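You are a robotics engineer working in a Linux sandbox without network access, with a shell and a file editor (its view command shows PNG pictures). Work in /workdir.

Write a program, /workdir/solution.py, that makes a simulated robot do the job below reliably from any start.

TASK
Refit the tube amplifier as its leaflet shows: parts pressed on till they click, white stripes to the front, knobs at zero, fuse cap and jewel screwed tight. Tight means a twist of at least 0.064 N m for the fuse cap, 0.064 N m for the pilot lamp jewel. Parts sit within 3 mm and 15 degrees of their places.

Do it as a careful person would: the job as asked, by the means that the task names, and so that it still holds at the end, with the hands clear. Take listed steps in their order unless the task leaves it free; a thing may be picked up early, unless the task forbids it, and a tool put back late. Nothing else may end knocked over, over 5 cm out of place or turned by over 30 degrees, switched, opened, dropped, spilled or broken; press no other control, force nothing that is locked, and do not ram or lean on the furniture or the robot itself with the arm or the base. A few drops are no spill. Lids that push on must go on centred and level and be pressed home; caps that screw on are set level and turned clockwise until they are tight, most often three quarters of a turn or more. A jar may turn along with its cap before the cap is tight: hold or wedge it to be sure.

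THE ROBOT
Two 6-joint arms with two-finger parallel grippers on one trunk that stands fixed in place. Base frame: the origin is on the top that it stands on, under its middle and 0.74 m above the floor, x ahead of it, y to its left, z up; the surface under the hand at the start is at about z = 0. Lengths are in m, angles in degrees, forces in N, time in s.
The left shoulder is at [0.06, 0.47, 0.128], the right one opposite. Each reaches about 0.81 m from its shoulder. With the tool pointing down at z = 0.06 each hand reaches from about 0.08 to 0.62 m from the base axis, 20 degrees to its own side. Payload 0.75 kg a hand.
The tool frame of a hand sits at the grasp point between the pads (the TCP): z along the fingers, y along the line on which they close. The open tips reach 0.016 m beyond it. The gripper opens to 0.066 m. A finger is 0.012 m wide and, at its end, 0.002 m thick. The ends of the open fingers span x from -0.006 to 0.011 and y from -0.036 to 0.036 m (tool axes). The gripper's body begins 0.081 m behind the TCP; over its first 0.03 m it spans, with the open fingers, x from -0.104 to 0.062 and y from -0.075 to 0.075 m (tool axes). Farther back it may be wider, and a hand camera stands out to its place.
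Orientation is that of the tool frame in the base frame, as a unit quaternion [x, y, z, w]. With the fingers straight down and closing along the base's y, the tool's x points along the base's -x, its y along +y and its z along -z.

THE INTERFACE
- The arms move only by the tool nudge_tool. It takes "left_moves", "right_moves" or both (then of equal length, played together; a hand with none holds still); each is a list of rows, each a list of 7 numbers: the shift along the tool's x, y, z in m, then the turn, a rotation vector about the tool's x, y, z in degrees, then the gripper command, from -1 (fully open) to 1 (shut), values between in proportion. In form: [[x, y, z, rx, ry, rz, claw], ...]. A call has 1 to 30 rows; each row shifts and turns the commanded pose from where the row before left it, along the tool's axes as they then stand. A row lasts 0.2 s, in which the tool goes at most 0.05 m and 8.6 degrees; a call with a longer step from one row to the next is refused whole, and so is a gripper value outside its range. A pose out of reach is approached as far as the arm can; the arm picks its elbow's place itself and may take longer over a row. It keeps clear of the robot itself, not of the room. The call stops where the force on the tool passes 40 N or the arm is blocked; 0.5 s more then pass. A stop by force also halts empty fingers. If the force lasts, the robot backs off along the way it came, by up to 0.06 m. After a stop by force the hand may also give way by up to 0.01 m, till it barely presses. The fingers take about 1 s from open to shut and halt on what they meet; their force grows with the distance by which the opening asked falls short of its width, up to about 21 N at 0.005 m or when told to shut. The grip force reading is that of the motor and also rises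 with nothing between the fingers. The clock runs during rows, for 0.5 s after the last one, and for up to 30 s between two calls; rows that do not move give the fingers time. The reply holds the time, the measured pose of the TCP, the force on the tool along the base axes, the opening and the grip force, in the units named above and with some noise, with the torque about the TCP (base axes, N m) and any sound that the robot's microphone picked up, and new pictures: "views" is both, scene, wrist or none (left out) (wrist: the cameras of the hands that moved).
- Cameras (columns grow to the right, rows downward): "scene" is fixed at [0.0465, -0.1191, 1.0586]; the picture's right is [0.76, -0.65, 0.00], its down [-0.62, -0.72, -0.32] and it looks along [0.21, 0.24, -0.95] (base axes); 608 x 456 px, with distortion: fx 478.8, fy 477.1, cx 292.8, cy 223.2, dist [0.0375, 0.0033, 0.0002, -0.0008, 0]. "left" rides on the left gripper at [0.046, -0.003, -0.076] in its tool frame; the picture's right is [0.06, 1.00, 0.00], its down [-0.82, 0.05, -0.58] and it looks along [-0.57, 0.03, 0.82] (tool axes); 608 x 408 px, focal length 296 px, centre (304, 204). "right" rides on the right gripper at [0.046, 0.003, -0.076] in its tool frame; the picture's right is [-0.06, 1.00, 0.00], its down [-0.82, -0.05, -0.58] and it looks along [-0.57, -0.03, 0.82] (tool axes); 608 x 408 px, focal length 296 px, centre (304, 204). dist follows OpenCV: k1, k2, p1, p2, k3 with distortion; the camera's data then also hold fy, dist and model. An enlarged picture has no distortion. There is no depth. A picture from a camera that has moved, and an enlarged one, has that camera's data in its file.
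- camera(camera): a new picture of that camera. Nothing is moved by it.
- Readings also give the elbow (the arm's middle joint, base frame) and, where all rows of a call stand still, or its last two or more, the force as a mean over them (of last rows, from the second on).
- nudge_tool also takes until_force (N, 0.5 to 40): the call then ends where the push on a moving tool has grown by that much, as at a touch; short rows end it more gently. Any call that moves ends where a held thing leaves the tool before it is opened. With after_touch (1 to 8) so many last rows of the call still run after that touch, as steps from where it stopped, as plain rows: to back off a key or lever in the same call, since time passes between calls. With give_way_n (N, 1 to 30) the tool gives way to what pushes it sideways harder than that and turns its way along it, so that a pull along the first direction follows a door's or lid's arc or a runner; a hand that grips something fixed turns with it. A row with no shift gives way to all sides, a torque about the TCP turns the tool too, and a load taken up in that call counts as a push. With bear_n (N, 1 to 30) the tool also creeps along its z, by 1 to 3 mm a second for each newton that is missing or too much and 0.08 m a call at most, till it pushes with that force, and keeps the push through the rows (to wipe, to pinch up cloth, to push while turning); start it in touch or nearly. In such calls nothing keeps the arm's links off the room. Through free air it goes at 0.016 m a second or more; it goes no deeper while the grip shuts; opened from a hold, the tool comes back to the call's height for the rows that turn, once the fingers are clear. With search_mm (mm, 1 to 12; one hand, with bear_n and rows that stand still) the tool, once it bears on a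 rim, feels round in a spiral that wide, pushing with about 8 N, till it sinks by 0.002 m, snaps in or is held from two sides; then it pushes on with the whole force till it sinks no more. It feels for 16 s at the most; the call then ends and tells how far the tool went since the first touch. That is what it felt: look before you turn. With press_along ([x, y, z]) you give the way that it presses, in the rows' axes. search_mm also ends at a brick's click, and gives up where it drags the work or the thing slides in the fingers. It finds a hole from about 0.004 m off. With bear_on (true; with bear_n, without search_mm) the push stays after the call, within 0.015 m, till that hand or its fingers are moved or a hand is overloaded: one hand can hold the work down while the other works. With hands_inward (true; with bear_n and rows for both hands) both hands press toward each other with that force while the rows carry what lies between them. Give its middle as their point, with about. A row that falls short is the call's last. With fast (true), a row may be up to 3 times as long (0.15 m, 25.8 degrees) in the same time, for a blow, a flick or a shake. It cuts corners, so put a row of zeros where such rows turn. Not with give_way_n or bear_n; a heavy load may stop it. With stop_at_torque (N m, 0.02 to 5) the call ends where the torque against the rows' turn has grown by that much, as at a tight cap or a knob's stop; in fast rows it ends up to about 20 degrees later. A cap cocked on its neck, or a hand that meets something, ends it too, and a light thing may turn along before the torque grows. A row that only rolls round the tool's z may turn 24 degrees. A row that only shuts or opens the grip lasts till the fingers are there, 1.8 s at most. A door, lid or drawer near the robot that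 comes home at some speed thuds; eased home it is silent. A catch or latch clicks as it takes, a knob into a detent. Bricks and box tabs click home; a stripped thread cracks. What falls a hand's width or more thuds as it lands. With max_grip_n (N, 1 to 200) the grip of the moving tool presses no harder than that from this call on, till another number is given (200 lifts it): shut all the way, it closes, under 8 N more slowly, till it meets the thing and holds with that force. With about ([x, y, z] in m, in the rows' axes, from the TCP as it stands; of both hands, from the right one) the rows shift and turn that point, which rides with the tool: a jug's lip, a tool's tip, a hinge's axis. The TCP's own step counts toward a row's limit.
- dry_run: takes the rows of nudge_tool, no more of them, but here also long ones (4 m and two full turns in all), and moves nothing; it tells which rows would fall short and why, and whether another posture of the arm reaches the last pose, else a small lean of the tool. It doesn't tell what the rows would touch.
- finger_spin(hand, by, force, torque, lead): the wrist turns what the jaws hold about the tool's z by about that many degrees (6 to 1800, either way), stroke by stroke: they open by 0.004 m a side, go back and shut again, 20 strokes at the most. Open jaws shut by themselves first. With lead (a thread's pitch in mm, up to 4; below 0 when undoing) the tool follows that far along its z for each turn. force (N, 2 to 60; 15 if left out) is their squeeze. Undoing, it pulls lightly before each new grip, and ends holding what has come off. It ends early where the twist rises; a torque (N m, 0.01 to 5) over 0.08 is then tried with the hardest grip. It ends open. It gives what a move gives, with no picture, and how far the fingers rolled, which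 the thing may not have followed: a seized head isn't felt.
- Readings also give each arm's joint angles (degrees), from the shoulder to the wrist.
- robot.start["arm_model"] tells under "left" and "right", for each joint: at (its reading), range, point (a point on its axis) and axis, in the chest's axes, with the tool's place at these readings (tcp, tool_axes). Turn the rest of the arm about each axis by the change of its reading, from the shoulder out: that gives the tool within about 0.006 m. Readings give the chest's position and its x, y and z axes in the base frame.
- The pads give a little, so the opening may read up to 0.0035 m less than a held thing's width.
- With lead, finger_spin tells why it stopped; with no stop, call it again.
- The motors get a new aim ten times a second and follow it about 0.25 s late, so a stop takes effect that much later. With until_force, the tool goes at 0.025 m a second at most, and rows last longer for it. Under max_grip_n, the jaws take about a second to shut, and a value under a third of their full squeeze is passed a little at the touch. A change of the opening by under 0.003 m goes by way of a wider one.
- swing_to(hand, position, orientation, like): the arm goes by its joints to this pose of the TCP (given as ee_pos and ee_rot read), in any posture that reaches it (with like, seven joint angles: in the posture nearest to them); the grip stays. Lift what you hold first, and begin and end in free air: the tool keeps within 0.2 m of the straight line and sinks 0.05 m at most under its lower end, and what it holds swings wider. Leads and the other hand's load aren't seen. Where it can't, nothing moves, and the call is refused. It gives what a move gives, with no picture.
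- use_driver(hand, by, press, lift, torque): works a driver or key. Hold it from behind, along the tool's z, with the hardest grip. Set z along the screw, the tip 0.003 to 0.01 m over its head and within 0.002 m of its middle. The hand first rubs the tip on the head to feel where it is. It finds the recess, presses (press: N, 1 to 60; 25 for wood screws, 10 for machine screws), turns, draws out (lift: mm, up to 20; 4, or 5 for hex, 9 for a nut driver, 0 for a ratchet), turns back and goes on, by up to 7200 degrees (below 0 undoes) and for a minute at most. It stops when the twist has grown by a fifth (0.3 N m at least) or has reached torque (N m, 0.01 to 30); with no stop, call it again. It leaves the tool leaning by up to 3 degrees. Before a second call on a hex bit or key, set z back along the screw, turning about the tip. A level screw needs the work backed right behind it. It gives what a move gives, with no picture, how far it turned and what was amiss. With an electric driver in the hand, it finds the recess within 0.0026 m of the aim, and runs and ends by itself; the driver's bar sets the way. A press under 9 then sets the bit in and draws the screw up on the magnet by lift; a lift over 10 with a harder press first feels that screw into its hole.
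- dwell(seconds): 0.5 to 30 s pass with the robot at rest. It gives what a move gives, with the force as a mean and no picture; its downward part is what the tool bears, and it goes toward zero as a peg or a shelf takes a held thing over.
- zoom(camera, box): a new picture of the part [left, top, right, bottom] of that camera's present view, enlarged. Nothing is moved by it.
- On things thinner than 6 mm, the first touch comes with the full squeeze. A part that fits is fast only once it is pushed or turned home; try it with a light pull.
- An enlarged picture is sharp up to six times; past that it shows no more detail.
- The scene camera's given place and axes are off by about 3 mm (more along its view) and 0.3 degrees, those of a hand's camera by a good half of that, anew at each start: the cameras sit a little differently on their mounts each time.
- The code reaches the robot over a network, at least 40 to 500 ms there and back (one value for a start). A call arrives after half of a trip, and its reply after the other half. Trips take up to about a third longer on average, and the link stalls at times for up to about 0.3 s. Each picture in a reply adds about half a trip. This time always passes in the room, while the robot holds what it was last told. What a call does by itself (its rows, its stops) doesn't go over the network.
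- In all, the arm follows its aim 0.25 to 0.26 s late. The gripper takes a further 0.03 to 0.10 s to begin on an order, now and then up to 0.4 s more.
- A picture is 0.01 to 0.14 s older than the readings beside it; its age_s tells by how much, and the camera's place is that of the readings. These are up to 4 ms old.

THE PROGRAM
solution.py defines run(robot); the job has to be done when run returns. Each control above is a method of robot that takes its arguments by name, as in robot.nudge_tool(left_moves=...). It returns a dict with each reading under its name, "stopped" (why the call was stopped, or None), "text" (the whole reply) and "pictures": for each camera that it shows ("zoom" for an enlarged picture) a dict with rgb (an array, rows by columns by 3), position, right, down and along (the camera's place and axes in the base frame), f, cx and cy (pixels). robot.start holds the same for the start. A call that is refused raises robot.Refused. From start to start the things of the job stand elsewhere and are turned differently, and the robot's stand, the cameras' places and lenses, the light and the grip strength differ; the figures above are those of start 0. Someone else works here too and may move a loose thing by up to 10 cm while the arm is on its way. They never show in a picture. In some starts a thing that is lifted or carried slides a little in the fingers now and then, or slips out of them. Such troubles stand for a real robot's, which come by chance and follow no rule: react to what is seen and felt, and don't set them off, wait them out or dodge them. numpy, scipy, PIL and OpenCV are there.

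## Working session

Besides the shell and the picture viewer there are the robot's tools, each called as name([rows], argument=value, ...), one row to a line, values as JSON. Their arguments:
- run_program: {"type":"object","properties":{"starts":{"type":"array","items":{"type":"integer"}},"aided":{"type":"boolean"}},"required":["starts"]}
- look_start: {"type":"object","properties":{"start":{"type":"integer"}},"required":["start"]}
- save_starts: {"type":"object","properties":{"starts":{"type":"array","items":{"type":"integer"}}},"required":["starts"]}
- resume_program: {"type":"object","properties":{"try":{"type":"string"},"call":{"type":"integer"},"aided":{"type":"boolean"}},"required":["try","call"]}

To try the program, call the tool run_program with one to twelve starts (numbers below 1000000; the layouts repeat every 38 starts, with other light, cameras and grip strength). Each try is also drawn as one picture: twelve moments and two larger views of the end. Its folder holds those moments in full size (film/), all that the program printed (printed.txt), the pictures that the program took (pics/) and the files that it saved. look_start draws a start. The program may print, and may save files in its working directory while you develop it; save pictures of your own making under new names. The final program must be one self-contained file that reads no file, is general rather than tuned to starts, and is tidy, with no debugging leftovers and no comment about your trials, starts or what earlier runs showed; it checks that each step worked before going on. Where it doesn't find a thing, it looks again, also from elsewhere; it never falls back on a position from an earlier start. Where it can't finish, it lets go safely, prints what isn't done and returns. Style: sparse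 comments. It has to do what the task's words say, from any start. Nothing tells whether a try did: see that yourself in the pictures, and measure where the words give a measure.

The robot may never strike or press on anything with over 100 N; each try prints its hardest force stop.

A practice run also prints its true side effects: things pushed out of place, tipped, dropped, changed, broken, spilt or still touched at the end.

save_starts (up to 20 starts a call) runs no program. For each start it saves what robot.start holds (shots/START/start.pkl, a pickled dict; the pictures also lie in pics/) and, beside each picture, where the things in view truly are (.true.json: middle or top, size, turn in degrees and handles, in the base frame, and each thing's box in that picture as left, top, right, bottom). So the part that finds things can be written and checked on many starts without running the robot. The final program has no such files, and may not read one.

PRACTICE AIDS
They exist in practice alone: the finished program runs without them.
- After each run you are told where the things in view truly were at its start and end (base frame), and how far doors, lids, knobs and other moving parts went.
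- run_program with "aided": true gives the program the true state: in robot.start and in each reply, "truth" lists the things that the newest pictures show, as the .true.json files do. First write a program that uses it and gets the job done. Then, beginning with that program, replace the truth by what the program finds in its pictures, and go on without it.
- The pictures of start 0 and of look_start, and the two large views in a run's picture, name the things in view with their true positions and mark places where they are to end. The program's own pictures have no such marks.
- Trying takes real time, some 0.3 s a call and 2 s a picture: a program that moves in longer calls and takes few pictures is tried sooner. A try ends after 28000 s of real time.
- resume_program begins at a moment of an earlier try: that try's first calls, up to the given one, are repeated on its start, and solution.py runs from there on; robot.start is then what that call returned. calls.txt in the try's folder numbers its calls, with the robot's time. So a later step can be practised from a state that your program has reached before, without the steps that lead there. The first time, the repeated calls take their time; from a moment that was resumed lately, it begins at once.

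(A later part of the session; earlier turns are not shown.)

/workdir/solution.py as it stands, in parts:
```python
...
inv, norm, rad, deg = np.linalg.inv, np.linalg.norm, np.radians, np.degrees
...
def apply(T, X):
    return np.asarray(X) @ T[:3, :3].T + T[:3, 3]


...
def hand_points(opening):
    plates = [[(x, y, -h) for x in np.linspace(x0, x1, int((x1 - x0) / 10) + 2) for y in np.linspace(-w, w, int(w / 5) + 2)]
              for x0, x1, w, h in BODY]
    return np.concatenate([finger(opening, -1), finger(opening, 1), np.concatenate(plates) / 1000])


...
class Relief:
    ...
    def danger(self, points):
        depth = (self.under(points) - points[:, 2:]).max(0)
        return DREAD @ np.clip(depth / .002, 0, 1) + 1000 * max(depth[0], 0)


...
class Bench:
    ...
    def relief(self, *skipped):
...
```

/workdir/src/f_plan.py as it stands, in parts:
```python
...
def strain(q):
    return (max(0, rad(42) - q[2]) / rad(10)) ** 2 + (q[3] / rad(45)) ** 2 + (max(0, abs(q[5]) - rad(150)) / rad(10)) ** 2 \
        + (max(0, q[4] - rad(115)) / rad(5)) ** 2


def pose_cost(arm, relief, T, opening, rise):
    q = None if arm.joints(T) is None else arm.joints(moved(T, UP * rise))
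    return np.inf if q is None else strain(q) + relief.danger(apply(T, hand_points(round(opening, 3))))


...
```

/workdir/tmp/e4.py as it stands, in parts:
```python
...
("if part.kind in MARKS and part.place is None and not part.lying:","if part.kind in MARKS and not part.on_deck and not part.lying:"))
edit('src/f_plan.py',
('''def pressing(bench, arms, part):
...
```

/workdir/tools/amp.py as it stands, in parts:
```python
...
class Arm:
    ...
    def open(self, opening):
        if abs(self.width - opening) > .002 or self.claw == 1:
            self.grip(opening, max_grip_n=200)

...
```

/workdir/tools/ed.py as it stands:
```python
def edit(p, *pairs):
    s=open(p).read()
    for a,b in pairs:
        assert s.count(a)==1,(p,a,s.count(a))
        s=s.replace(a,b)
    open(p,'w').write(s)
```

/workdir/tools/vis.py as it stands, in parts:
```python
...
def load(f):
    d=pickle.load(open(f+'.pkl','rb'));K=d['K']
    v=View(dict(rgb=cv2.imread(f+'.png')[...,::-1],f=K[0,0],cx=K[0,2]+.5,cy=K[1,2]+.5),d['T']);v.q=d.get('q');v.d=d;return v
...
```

```bash
cd /workdir; cat src/d_cell.py; grep -h "would meet" runs/*/dev.txt | sed 's/.*(row [0-9]*: //; s/;.*//' | sort | uniq -c; grep -l "would meet" runs/*/dev.txt
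```

```text
PARKED, AWAY = rad([10, -30, 110, 0, 85, 10]), rad([-50, -45, 105, 0, 85, 0])
# Yaw and pitch of the hand, distance and slant of its camera, and the point of the deck that it looks at.
POSTURES = [(0, 10, .3, 25, 0, 0), (-60, 20, .24, 25, 0, .04), (-100, -5, .24, 20, -.03, .06), (-50, -20, .22, 5, -.03, .06),
            (20, 25, .24, 40, -.02, .04), (-30, 45, .26, 60, -.02, .02), (-70, 5, .19, 15, -.04, .09), (10, -5, .19, 10, -.05, .09)]
LANES = (.38, .17), (-.28, -.07)


class Cell:
    """Both arms and the chassis, fitted to the pictures of its print."""

    def __init__(self, robot):
        self.robot, self.print = robot, Print()
        self.arms = [Arm(robot, 'left'), Arm(robot, 'right')]
        self.chassis, self.sightings, self.surveys = None, [], 0

    def sight(self, arm, view, rough=False):
        guesses = self.print.search(view) if self.chassis is None else [self.chassis]
        if rough and self.chassis is not None:
            guesses = guesses + self.print.search(view)
        for C in guesses:
            found = self.print.locate(view, inv(C) @ view.T, rough)
            if found:
                T, cov, _ = found
                whiten = np.linalg.cholesky(inv(4 * cov + np.diag(np.repeat([.001, .0003], 3) ** 2))).T
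                self.sightings.append((arm, view.q, T, whiten))
                if self.chassis is None:
                    C = view.T @ inv(T)
                    self.chassis = pose(rz(np.arctan2(C[1, 0], C[0, 0])), [*C[:2, 3], DECK])
                return T

    def calibrate(self):
        spread = np.r_[1, 1, 1, SPREAD, SPREAD]
        C = self.chassis
        x = np.r_[C[:2, 3], np.arctan2(C[1, 0], C[0, 0]), self.arms[0].errors, self.arms[1].errors]
        n = len(SPREAD)
        for _ in range(3):
            A, b = np.diag(spread ** -2), x / spread ** 2
            for arm, q, T, whiten in self.sightings:
                k = np.r_[0:3, 3 + n * self.arms.index(arm) + np.arange(n)]
                r, J = jacobian(lambda y: whiten @ gap(
                    inv(pose(rz(y[2]), [*y[:2], DECK])) @ arm.tool(q, y[3:]) @ arm.eye(y[3:]), T), x[k])
                w = 1 / (1 + r @ r / 25) if _ else 1
                A[np.ix_(k, k)] += w * J.T @ J
                b[k] += w * J.T @ r
            x = x - np.linalg.solve(A, b)
        self.chassis = pose(rz(x[2]), [*x[:2], DECK])
        self.arms[0].errors, self.arms[1].errors = x[3:3 + n], x[3 + n:]

    def learn(self):
        """Views of the chassis from many postures, by which the arms are calibrated."""
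        views = []
        for arm in self.arms:
            arm.follow([PARKED])
        for arm in self.arms:
            for yaw, pitch, distance, slant, x, y in POSTURES:
                target = apply(pose(p=[.35, .03, DECK]) if self.chassis is None else self.chassis, [x, -arm.sign * y, 0])
                yaw = rad(-arm.sign * yaw)
                R = downward(yaw, rad(pitch))
                p = target - distance * rz(yaw) @ [np.sin(rad(slant)), 0, -np.cos(rad(slant))] - R @ arm.mount[:3, 3]
                p[2] = max(p[2], .17)
                inward = unit((shoulder(arm.sign) - p) * [1, 1, 0])
                q = first(arm.joints(pose(R, p + k * .01 * inward)) for k in range(30))
                if q is not None:
                    arm.follow([q], rest=4)
                    views.append((arm, arm.look()))
                    if self.sight(*views[-1], True) is not None:
                        self.calibrate()
            arm.follow([PARKED])
        return views

    def survey(self):
        """Views of the whole bench from both hands and from the fixed camera, from other places each time."""
        taken, odd = self.learn() if self.chassis is None else [], self.surveys % 2
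        self.surveys += 1
        for arm, lanes in zip(self.arms, LANES):
            for j, y in enumerate(lanes):
                for x in (.13, .22, .31, .4, .5, .6)[::1 - 2 * j]:
                    q = arm.vantage(np.array([x + .03 * odd, y, 0]), rad(25 * (j ^ odd)) * arm.sign)
                    if q is not None:
                        arm.follow([q], rest=3)
                        taken.append((arm, arm.look()))
                        self.sight(*taken[-1])
            arm.follow([AWAY])
        self.calibrate()
        for arm, view in taken:
            view.T = arm.tool(view.q) @ arm.eye()
        cameras = [[view for owner, view in taken if owner is arm] for arm in self.arms] + [self.overview()]
        for views in filter(None, cameras):
            wood = bench_hue(views)
            for view in views:
                view.wood = wood
        return sum(cameras, [])

    def overview(self):
        """Enlarged pictures from the fixed camera, placed by the print on the deck."""
        def tile(points):
            pic = enlarge(self.robot, 'scene', reported(self.robot.start['pictures']['scene']), points, 0)
            return View(pic, reported(pic))

        deck = tile(apply(self.chassis, corners([-.095, -.15, 0], [.095, .15, 0])))
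        found = first(self.print.locate(deck, inv(self.chassis) @ deck.T, rough, [.006, .004]) for rough in (False, True))
        if found is None:
            return []
        mend = self.chassis @ found[0] @ inv(deck.T)
        rows = (.06, .27, .48) if self.surveys == 1 else (-.08, .11, .3, .48)
        views = [deck] + [tile(corners([x, y, 0], [x + .21, y + .31, .05])) for x in rows for y in (-.38, -.07, .24)]
        for view in views:
            view.T = mend @ view.T
            for arm in self.arms:
                for hull in arm_hulls(arm.sign, arm.q):
                    view.cover(hull)
        return views

    def closeup(self, points):
        """An enlarged picture of these points from high above, or None."""
        middle = points.mean(0)
        arm = self.arms[int(middle[1] < 0)]
        way = middle - shoulder(arm.sign)
        q = arm.vantage(middle, np.arctan2(way[1], way[0]) * (middle[0] < .1))
        if q is not None:
            arm.follow([q], rest=4)
            view = arm.zoom(points)
            arm.follow([AWAY])
            return view

    def offset(self, arm):
        """How far the chassis, as this hand now sees it, lies from where it is reckoned; None if the print is not seen."""
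        view = arm.look()
        T = self.sight(arm, view)
        return None if T is None else view.T @ inv(self.chassis @ T)
    159 the arm would meet the robot's body
runs/030_start130/dev.txt
runs/034_start224/dev.txt
```

```bash
cd /workdir; grep -B3 -A3 "would meet" runs/030_start130/dev.txt | cut -c1-240 | head -30; ls runs/034_start224/film; python - <<'E'
import pickle,glob
s=pickle.load(open(sorted(glob.glob('shots/*/start.pkl'))[0],'rb'))
print(s.keys()); print(s['arm_model']['right'])
E
sed -n 1,95p src/b_shape.py | grep -n "def arm_hulls" -A14; grep -n "def arm_hulls" -A14 src/*.py; grep -n "def hand_points" -A18 src/*.py
```

```text
SURVEY missing [] scores [0.78 0.72 0.71 0.67 0.66 0.65 0.64 0.63 0.6  0.59 0.57 0.45] lying ['capacitor'] cpu 99
===== capacitor 1 left cost 107.9 pitch 64 [0.27 0.38 0.02] stage lying t 721
examine capacitor [-0.16 -0.5  -0.44  0.45] score 0.54
  !! t742  left hand out of reach, approached as far as the arm can: row 3 (row 3: the arm would meet the robot's body; short by 0.005 m and 0.0 degrees)
  !! t744  left hand out of reach, approached as far as the arm can: row 6 (row 6: the arm would meet the robot's body; short by 0.003 m and 0.0 degrees)
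  !! t746  left hand out of reach, approached as far as the arm can: row 4 (row 4: the arm would meet the robot's body; short by 0.003 m and 0.0 degrees)
  !! t747  left hand out of reach, approached as far as the arm can: row 3 (row 3: the arm would meet the robot's body; short by 0.003 m and 0.0 degrees)
  !! t749  left hand out of reach, approached as far as the arm can: row 4 (row 4: the arm would meet the robot's body; short by 0.003 m and 0.0 degrees)
  !! t750  left hand out of reach, approached as far as the arm can: row 4 (row 4: the arm would meet the robot's body; short by 0.003 m and 0.0 degrees)
  !! t755  left hand out of reach, approached as far as the arm can: row 4 (row 4: the arm would meet the robot's body; short by 0.003 m and 0.0 degrees)
  !! t756  left hand out of reach, approached as far as the arm can: row 5 (row 5: the arm would meet the robot's body; short by 0.003 m and 0.0 degrees)
  !! t759  left hand out of reach, approached as far as the arm can: row 10 (row 10: the arm would meet the robot's body; short by 0.003 m and 0.0 degrees)
grip capacitor w 0.0 [ 0.55  0.03 -0.24  0.42  1.68 28.78]
TROUBLE the capacitor was missed
scrutiny capacitor [227.9  368.06] was 0.45 lying now 0.46 lying [-0.01  0.08]
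SURVEY missing [] scores [0.78 0.72 0.7  0.68 0.65 0.65 0.64 0.64 0.64 0.59 0.56 0.46] lying ['capacitor'] cpu 113
===== capacitor 1 left cost 128.4 pitch 64 [0.26 0.38 0.02] stage lying t 862
examine capacitor [-0.08 -0.18 -0.56  0.13] score 0.55
  !! t884  left hand out of reach, approached as far as the arm can: row 3 (row 3: the arm would meet the robot's body; short by 0.003 m and 0.0 degrees)
  !! t885  left hand out of reach, approached as far as the arm can: row 3 (row 3: the arm would meet the robot's body; short by 0.003 m and 0.0 degrees)
  !! t886  left hand out of reach, approached as far as the arm can: row 2 (row 2: the arm would meet the robot's body; short by 0.003 m and 0.0 degrees)
  !! t888  left hand out of reach, approached as far as the arm can: row 5 (row 5: the arm would meet the robot's body; short by 0.003 m and 0.0 degrees)
  !! t889  left hand out of reach, approached as far as the arm can: row 1 (row 1: the arm would meet the robot's body; short by 0.003 m and 0.0 degrees)
  !! t890  left hand out of reach, approached as far as the arm can: row 1 (row 1: the arm would meet the robot's body; short by 0.003 m and 0.0 degrees)
  !! t892  left hand out of reach, approached as far as the arm can: row 6 (row 6: the arm would meet the robot's body; short by 0.003 m and 0.0 degrees)
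  !! t893  left hand out of reach, approached as far as the arm can: row 3 (row 3: the arm would meet the robot's body; short by 0.003 m and 0.0 degrees)
  !! t894  left hand out of reach, approached as far as the arm can: row 2 (row 2: the arm would meet the robot's body; short by 0.003 m and 0.0 degrees)
  !! t896  left hand out of reach, approached as far as the arm can: row 3 (row 3: the arm would meet the robot's body; short by 0.003 m and 0.0 degrees)
grip capacitor w 0.0 [-0.28 -0.31 -0.44  1.36 -1.55 26.25]
TROUBLE the capacitor was missed
00_0s.png
01_46s.png
02_80s.png
03_123s.png
04_152s.png
05_262s.png
06_343s.png
07_473s.png
08_586s.png
09_810s.png
10_948s.png
11_1100s.png
dict_keys(['stopped', 'text', 't', 'left_ee_pos', 'left_ee_rot', 'left_wrist_force', 'left_torque', 'left_width', 'left_gripper_force', 'left_joint angles', 'left_elbow', 'right_ee_pos', 'right_ee_rot', 'right_wrist_force', 'right_torque', 'right_width', 'right_gripper_force', 'right_joint angles', 'right_elbow', 'chest position', 'chest axes', 'pictures', 'arm_model'])
{'at': [62.42, 38.31, 0.0, 22.02, 0.06, 120.65, 62.19], 'range': [[-175.0, 175.0], [-104.0, 70.0], [0.0, 0.0], [2.0, 178.0], [-175.0, 175.0], [-105.0, 126.0], [-175.0, 175.0]], 'point': [[0.06, -0.47, -0.048], [0.06, -0.47, 0.0], [0.06, -0.47, 0.0], [0.1677, -0.2637, 0.1985], [0.2482, -0.1097, 0.2975], [0.2884, -0.0327, 0.347], [0.2875, -0.0342, 0.2423]], 'axis': [[0.0, 0.0, 1.0], [-0.8864, 0.4629, 0.0], [0.0, 0.0, 0.0], [-0.8864, 0.4629, 0.0], [0.4023, 0.7702, 0.4949], [-0.8866, 0.4625, 0.0009], [-0.0088, -0.0149, -0.9999]], 'slides': [False, False, False, False, False, False, False], 'tcp': [0.2867, -0.0356, 0.1473], 'tool_axes': [[-1.0, -0.0037, 0.0081], [-0.0039, 0.9999, -0.0148], [-0.008, -0.0148, -0.9999]]}
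src/b_print.py:22:def arm_hulls(sign, q):
src/b_print.py-23-    T, elbow, wrist, _ = chain(sign, q)
src/b_print.py-24-    joints, cube = [shoulder(sign) * [1, 1, 0], shoulder(sign), elbow, wrist], corners([-.035] * 3, [.035] * 3)
src/b_print.py-25-    return [np.r_[a + cube, b + cube] for a, b in zip(joints, joints[1:])] + [apply(T, hand_points(.066))]
src/b_print.py-26-
src/b_print.py-27-
src/b_print.py-28-# ---------------------------------------------------------------- pictures
src/b_print.py-29-
src/b_print.py-30-def lookup(image, U):
src/b_print.py-31-    flat = np.resize(U.astype(np.float32), (-(-U[..., 0].size // 1024), 1024, 2))
src/b_print.py-32-    out = cv2.remap(image, flat, None, cv2.INTER_LINEAR, borderMode=cv2.BORDER_REPLICATE)
src/b_print.py-33-    return out.reshape(-1, *image.shape[2:])[:U[..., 0].size].reshape(*U.shape[:-1], *image.shape[2:])
src/b_print.py-34-
src/b_print.py-35-
src/b_print.py-36-class View:
src/b_print.py:16:def hand_points(opening):
src/b_print.py-17-    plates = [[(x, y, -h) for x in np.linspace(x0, x1, int((x1 - x0) / 10) + 2) for y in np.linspace(-w, w, int(w / 5) + 2)]
src/b_print.py-18-              for x0, x1, w, h in BODY]
src/b_print.py-19-    return np.concatenate([finger(opening, -1), finger(opening, 1), np.concatenate(plates) / 1000])
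src/b_print.py-20-
src/b_print.py-21-
src/b_print.py-22-def arm_hulls(sign, q):
src/b_print.py-23-    T, elbow, wrist, _ = chain(sign, q)
src/b_print.py-24-    joints, cube = [shoulder(sign) * [1, 1, 0], shoulder(sign), elbow, wrist], corners([-.035] * 3, [.035] * 3)
src/b_print.py-25-    return [np.r_[a + cube, b + cube] for a, b in zip(joints, joints[1:])] + [apply(T, hand_points(.066))]
src/b_print.py-26-
src/b_print.py-27-
src/b_print.py-28-# ---------------------------------------------------------------- pictures
src/b_print.py-29-
src/b_print.py-30-def lookup(image, U):
src/b_print.py-31-    flat = np.resize(U.astype(np.float32), (-(-U[..., 0].size // 1024), 1024, 2))
src/b_print.py-32-    out = cv2.remap(image, flat, None, cv2.INTER_LINEAR, borderMode=cv2.BORDER_REPLICATE)
src/b_print.py-33-    return out.reshape(-1, *image.shape[2:])[:U[..., 0].size].reshape(*U.shape[:-1], *image.shape[2:])
src/b_print.py-34-
```

View /workdir/runs/034_start224/film.png

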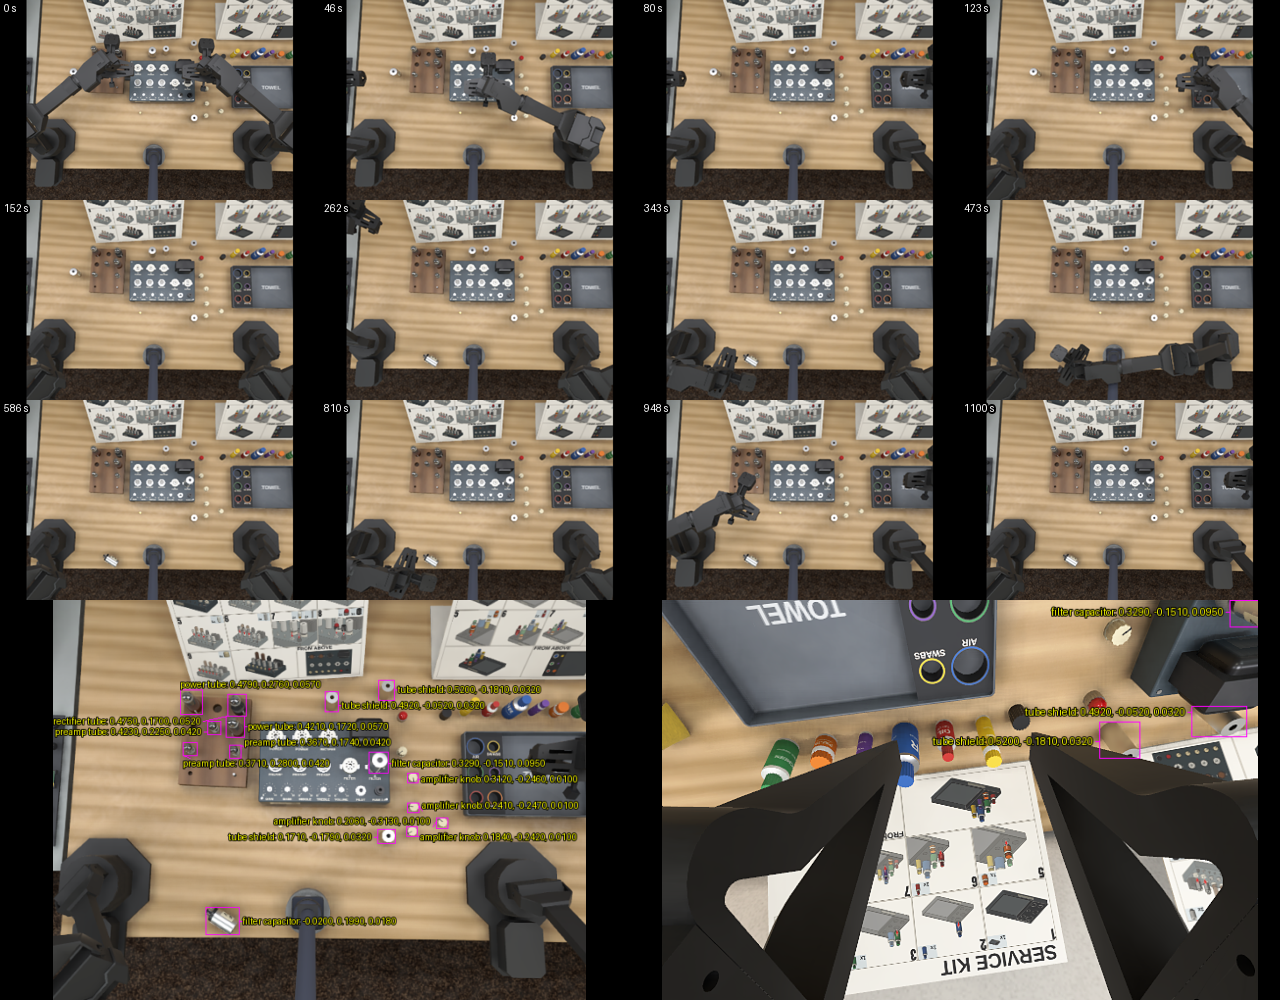

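```bash
cd /workdir; python tools/sum.py -a -w420 runs/034_start22[5-7]; cat src/z_dev.py | head -70
```

```text
# 034_start225 t 952 plain 0 | 
    ?bul.59>.76 SURVEY[][]
   preamp0 l c0.0 p0: ex.65 5.1 P0:-0.2! <NOTE strand shield 4> ex.74 s3.0 ?shi.93>.15 ?shi.74>.19 ?shi.71>.55 ?bul.49>.76 SURVEY[][shield]
   shield0 r c8.6 p-32 stage lying: ex.58 <tr705/2> s4.1
   shield0 l c0.2 p0: ex.89 s2.0 P15:-0.7 s1.8 P15:-1.9! <NOTE strand knob inf> ex.00 <NOTE strand failed the knob is not where> ?bul.44>.76 SURVEY[][]
   knob0 r c5.0 p0 stage: ex.06 <the knob is not where it was seen> ?bul.50>.78 SURVEY[][]
   knob0 r c5.0 p0 stage: ex.78 s3.1
   knob0 l c0.8 p0: ex.73 4.4 P5:-0.9!
# 034_start226 t 404 plain 0 | 
    ?bul.64>.76 SURVEY[][]
   preamp1 l c0.0 p0: ex.70 6.1 P0:0.1!
   shield1 l c1.3 p-8: ex.83 <pop> s-0.7 P5:-1.8! <NOTE mend shield 1 0.0> s0.3 P15:-1.8 <NOTE mend preamp 1 0.0> ex.87 <pop> s3.8 <NOTE mend preamp 1 0.0> s-0.0 P5:-1.0!
   shield1 l c0.0 p0: ex.87 s-0.7 P5:-1.5!
# 034_start227 t 343 plain 0 | 
    ?bul.69>.81 SURVEY[][]
   knob2 r c1.4 p0: ex.75 6.0 P0:-0.9! <NOTE pointer off by -20>
   knob2 l c16.4 p0: ex.82 <pop> 2.0 5.8 P5:-1.2!
   knob3 r c1.9 p0: ex.70 6.1 P0:-1.3!


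import pickle, sys, os, time
np.set_printoptions(precision=2, suppress=True, linewidth=200)
MM = np.array([57.3, 57.3, 57.3, 1e3, 1e3, 1e3])
LOGF, TRACE, COUNT, CALLS = None, None, 0, 0
START = int(os.getcwd().split('start')[1]) if 'start' in os.getcwd() else -1
ONLY, LIMIT = {}, 2700
def log(*a):
    global LOGF
    if LOGF is None: LOGF = open('dev.txt', 'w')
    print(*a, file=LOGF, flush=True)
    trace(log=' '.join(map(str, a)))
def trace(**k):
    global TRACE
    if TRACE is None: TRACE = open('trace.pkl', 'wb')
    pickle.dump(k, TRACE); TRACE.flush()
def pack(v):
    return dict(rgb=cv2.imencode('.jpg', v.rgb[..., ::-1], [cv2.IMWRITE_JPEG_QUALITY, 96])[1], K=v.K, T=v.T, q=v.q, open=np.packbits(v.open), wood=v.wood)
def keep(name, view, **k):
    global COUNT
    COUNT += 1
    pickle.dump(pack(view) | k, open('k%03d_%s.pkl' % (COUNT, name), 'wb'))
def note(a, aims):
    r = a.reply
    trace(side=a.side, t=r['t'], q=a.q, aims=np.float32(aims), width=a.width, force=a.force, torque=r[a.side + '_torque'], bias=a.bias, tool=a.tool(), claw=a.claw)
    if r['t'] > LIMIT: raise TimeoutError
    extra = [l for l in r['text'].split('\n') if not l.startswith(('t:', 'left_', 'right_', 'chest', 'left j', 'right j', 'stopped')) and l.strip() and 'stops so far' not in l[:20]]
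    if extra or r['stopped']: log('  !! t%.0f' % r['t'], (r['stopped'] or '')[:70], ' | '.join(extra)[:200])
def dev_views(job, views):
    global COUNT
    COUNT += 1; b = job.bench; c = job.cell
    pickle.dump(dict(chassis=b.chassis, views=[pack(v) for v in views], errors=[a.errors for a in c.arms], mounts=[a.mount for a in c.arms], emptied=b.emptied,
                     parts=[p.__dict__ | dict(shape=None, spec=None) for p in b.parts]), open('k%03d_survey.pkl' % COUNT, 'wb'))
def dev_survey(job):
    b = job.bench
    log('SURVEY missing', [k for k in KINDS if b.missing(k)], 'scores', np.array([p.score for p in b.parts if p.score != 1 and p.place is None]), 'lying', [p.kind for p in b.parts if p.lying], 'cpu %.0f' % time.process_time())
    pickle.dump((b.chassis, b.rack, b.clutter.astype(np.float16), [p.__dict__ | dict(shape=None, spec=None) for p in b.parts], [a.errors for a in job.cell.arms]), open('k%03d_bench.pkl' % COUNT, 'wb'))
def dev_scrutiny(part, best, view):
    log('scrutiny', part.kind, part.core[:2] * 1000, 'was %.2f' % part.score, 'lying' * part.lying, 'now %.2f' % best.score, 'lying' * best.lying, (best.core - part.core)[:2] * 1000)
    if view: keep('scrut_' + part.kind, view, P=best.pose, P0=part.pose, kind=part.kind)
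def dev_check(job, part):
    log('done', part.kind, 'loosened', job.loosened(), 't %.0f' % job.arm.reply['t'], 'cpu %.0f' % time.process_time())
def dev_trouble(job):
    if job.arm is not None: keep('trouble', job.arm.look())
def dev_text(reply):
    if 'heard' in reply['text']: log('  !! camera heard', reply['text'][:200])
def dev_goal(a, q, free):
    trace(goal=q, free=free)
def rx(a): return turn([a, 0, 0])
def dev_pitch(H):
    return deg(np.arcsin(-H[2, 0]))
def dev_wanted(job, kind, k):
    return START not in ONLY or kind in ONLY[START] or (kind, k) in ONLY[START]
def dev_end(job):
    log('END t %.0f' % max(a.reply['t'] for a in job.cell.arms), 'cpu %.0f' % time.process_time())

job_run = run
def run(robot):
    try: job_run(robot)
    except Exception:
        import traceback; log(traceback.format_exc()); print('crash', traceback.format_exc().splitlines()[-1][:80])
```

```bash
cd /workdir; cut -c1-200 runs/034_start225/dev.txt | sed -n '12,100p' | grep -v "^refit\|^hover\|^pnp"; cat runs/034_start225/printed.txt | head
```

```text
  !! t246  heard: snap
press 0 -0.2 ['snap']
rest [-0.14 -0.1   0.14  0.64  0.03 -0.28]
done preamp loosened 0 t 251 cpu 47
NOTE strand shield 4
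examine shield [ 0.   -0.18  0.13 -1.11] score 0.74
grip shield w 27.4 [-0.09  0.18 -0.15 -0.42  0.15 -0.93]
set down short 3.0
scrutiny shield [ 472.5 -498.5] was 0.93 lying now 0.15  [3.17 6.5 ]
scrutiny shield [ 475.5 -392. ] was 0.74 lying now 0.19 lying [ -5.1  -13.82]
scrutiny shield [  -7.5 -197. ] was 0.71 lying now 0.55 lying [-3.07 -3.24]
scrutiny bulb [194.83 336.73] was 0.49  now 0.76  [0.73 0.29]
SURVEY missing [] scores [0.76 0.68 0.66 0.65 0.65 0.64 0.62 0.62 0.62 0.78 0.77 0.55 0.76] lying ['shield'] cpu 67
===== shield 0 right cost 8.6 pitch -32 [ 0.02 -0.21  0.01] stage lying t 438
examine shield [ 0.12  3.37  4.21 -0.82] score 0.58
grip shield w 28.0 [-0.19 -0.34  0.05 -0.21 -1.12 -2.19]
travel cost 705.36 miss 2
set down short 4.1
===== shield 0 left cost 0.2 pitch 0 [0.18 0.15 0.  ]   t 493
examine shield [ 0.    1.88 -0.97  0.89] score 0.89
grip shield w 28.0 [-0.22  0.8   0.99 -0.37  0.01 -1.21]
rest [ 0.14  0.3  -0.17 -1.63  0.25 15.11]
tap short 2.0
press 0 3.7 []
press 5 5.6 []
press 10 5.1 []
press 15 -0.7 []
grip shield w 28.0 [ 0.6  -0.1  -0.12  0.1  -0.   -1.45]
rest [-0.1  -0.03 -0.01 -0.15 -0.22 16.23]
tap short 1.8
press 0 0.9 []
press 5 0.4 []
press 10 -0.7 []
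  !! t600  heard: snap
press 15 -1.9 ['snap']
done shield loosened 0 t 603 cpu 73
NOTE strand knob inf
examine knob [0. 0. 0. 0.] score 0.00
NOTE strand failed the knob is not where it was seen
scrutiny bulb [194.92 337.03] was 0.44  now 0.76  [ 0.77 -0.19]
SURVEY missing [] scores [0.76 0.67 0.65 0.65 0.64 0.62 0.62 0.6  0.55 0.76] lying [] cpu 88
===== knob 0 right cost 5.0 pitch 0 [ 0.17 -0.23  0.  ] stage  t 734
examine knob [ 0.44  1.28  0.59 -0.64] score 0.06
TROUBLE the knob is not where it was seen
scrutiny bulb [194.8  336.42] was 0.50  now 0.78  [0.66 0.54]
SURVEY missing [] scores [0.76 0.67 0.65 0.65 0.63 0.62 0.62 0.55 0.69 0.78] lying [] cpu 108
===== knob 0 right cost 5.0 pitch 0 [ 0.18 -0.16  0.  ] stage  t 861
examine knob [-0.57 -0.43 -2.12 -0.29] score 0.78
grip knob w 21.0 [-0.05  0.22 -0.11 -0.35 -0.53 -2.25]
set down short 3.1
===== knob 0 left cost 0.8 pitch 0 [ 0.17 -0.09  0.  ]   t 901
examine knob [-0.06  0.7   0.1   1.02] score 0.73
grip knob w 20.7 [ 0.1   0.07 -0.41 -0.84 -0.27 -1.2 ]
plunge 0 aim [0. 0.] at [-0.09  0.11] depth 4.4
press 0 -0.1 []
  !! t948  heard: snap
press 5 -0.9 ['snap']
rest [-0.28 -0.14  0.16  0.09 -0.11 -0.93]
done knob loosened 0 t 952 cpu 115
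END t 952 cpu 115
```

```bash
cd /workdir; python - <<'E'
import sys; sys.path.insert(0,'tools')
from ed import edit
edit('src/f_plan.py', ("""    return np.inf if q is None else strain(q) + relief.danger(apply(T, hand_points(round(opening, 3))))
""","""    if q is None or q[0] > rad(84) and arm.sign * T[1, 3] > -.05:  # the arm would cross the trunk
        return np.inf
    return strain(q) + relief.danger(apply(T, hand_points(round(opening, 3))))
"""))
E
sed -i 's/^ONLY = {224.*/ONLY = {224: ["capacitor"]}/' tmp/x_exp.py
sh tools/mk.sh; timeout 500 python tools/mock.py 114 | tail -5; sh tools/mk.sh tmp/x_exp.py; tail -3 solution.py
```

```text
sim 1238 calls 547 pics 77 cpu 43
def check_pointer(self, part):
    DONE.add('off'); old_check(self, part)
Job.hover, Job.check_pointer = hover, check_pointer
```

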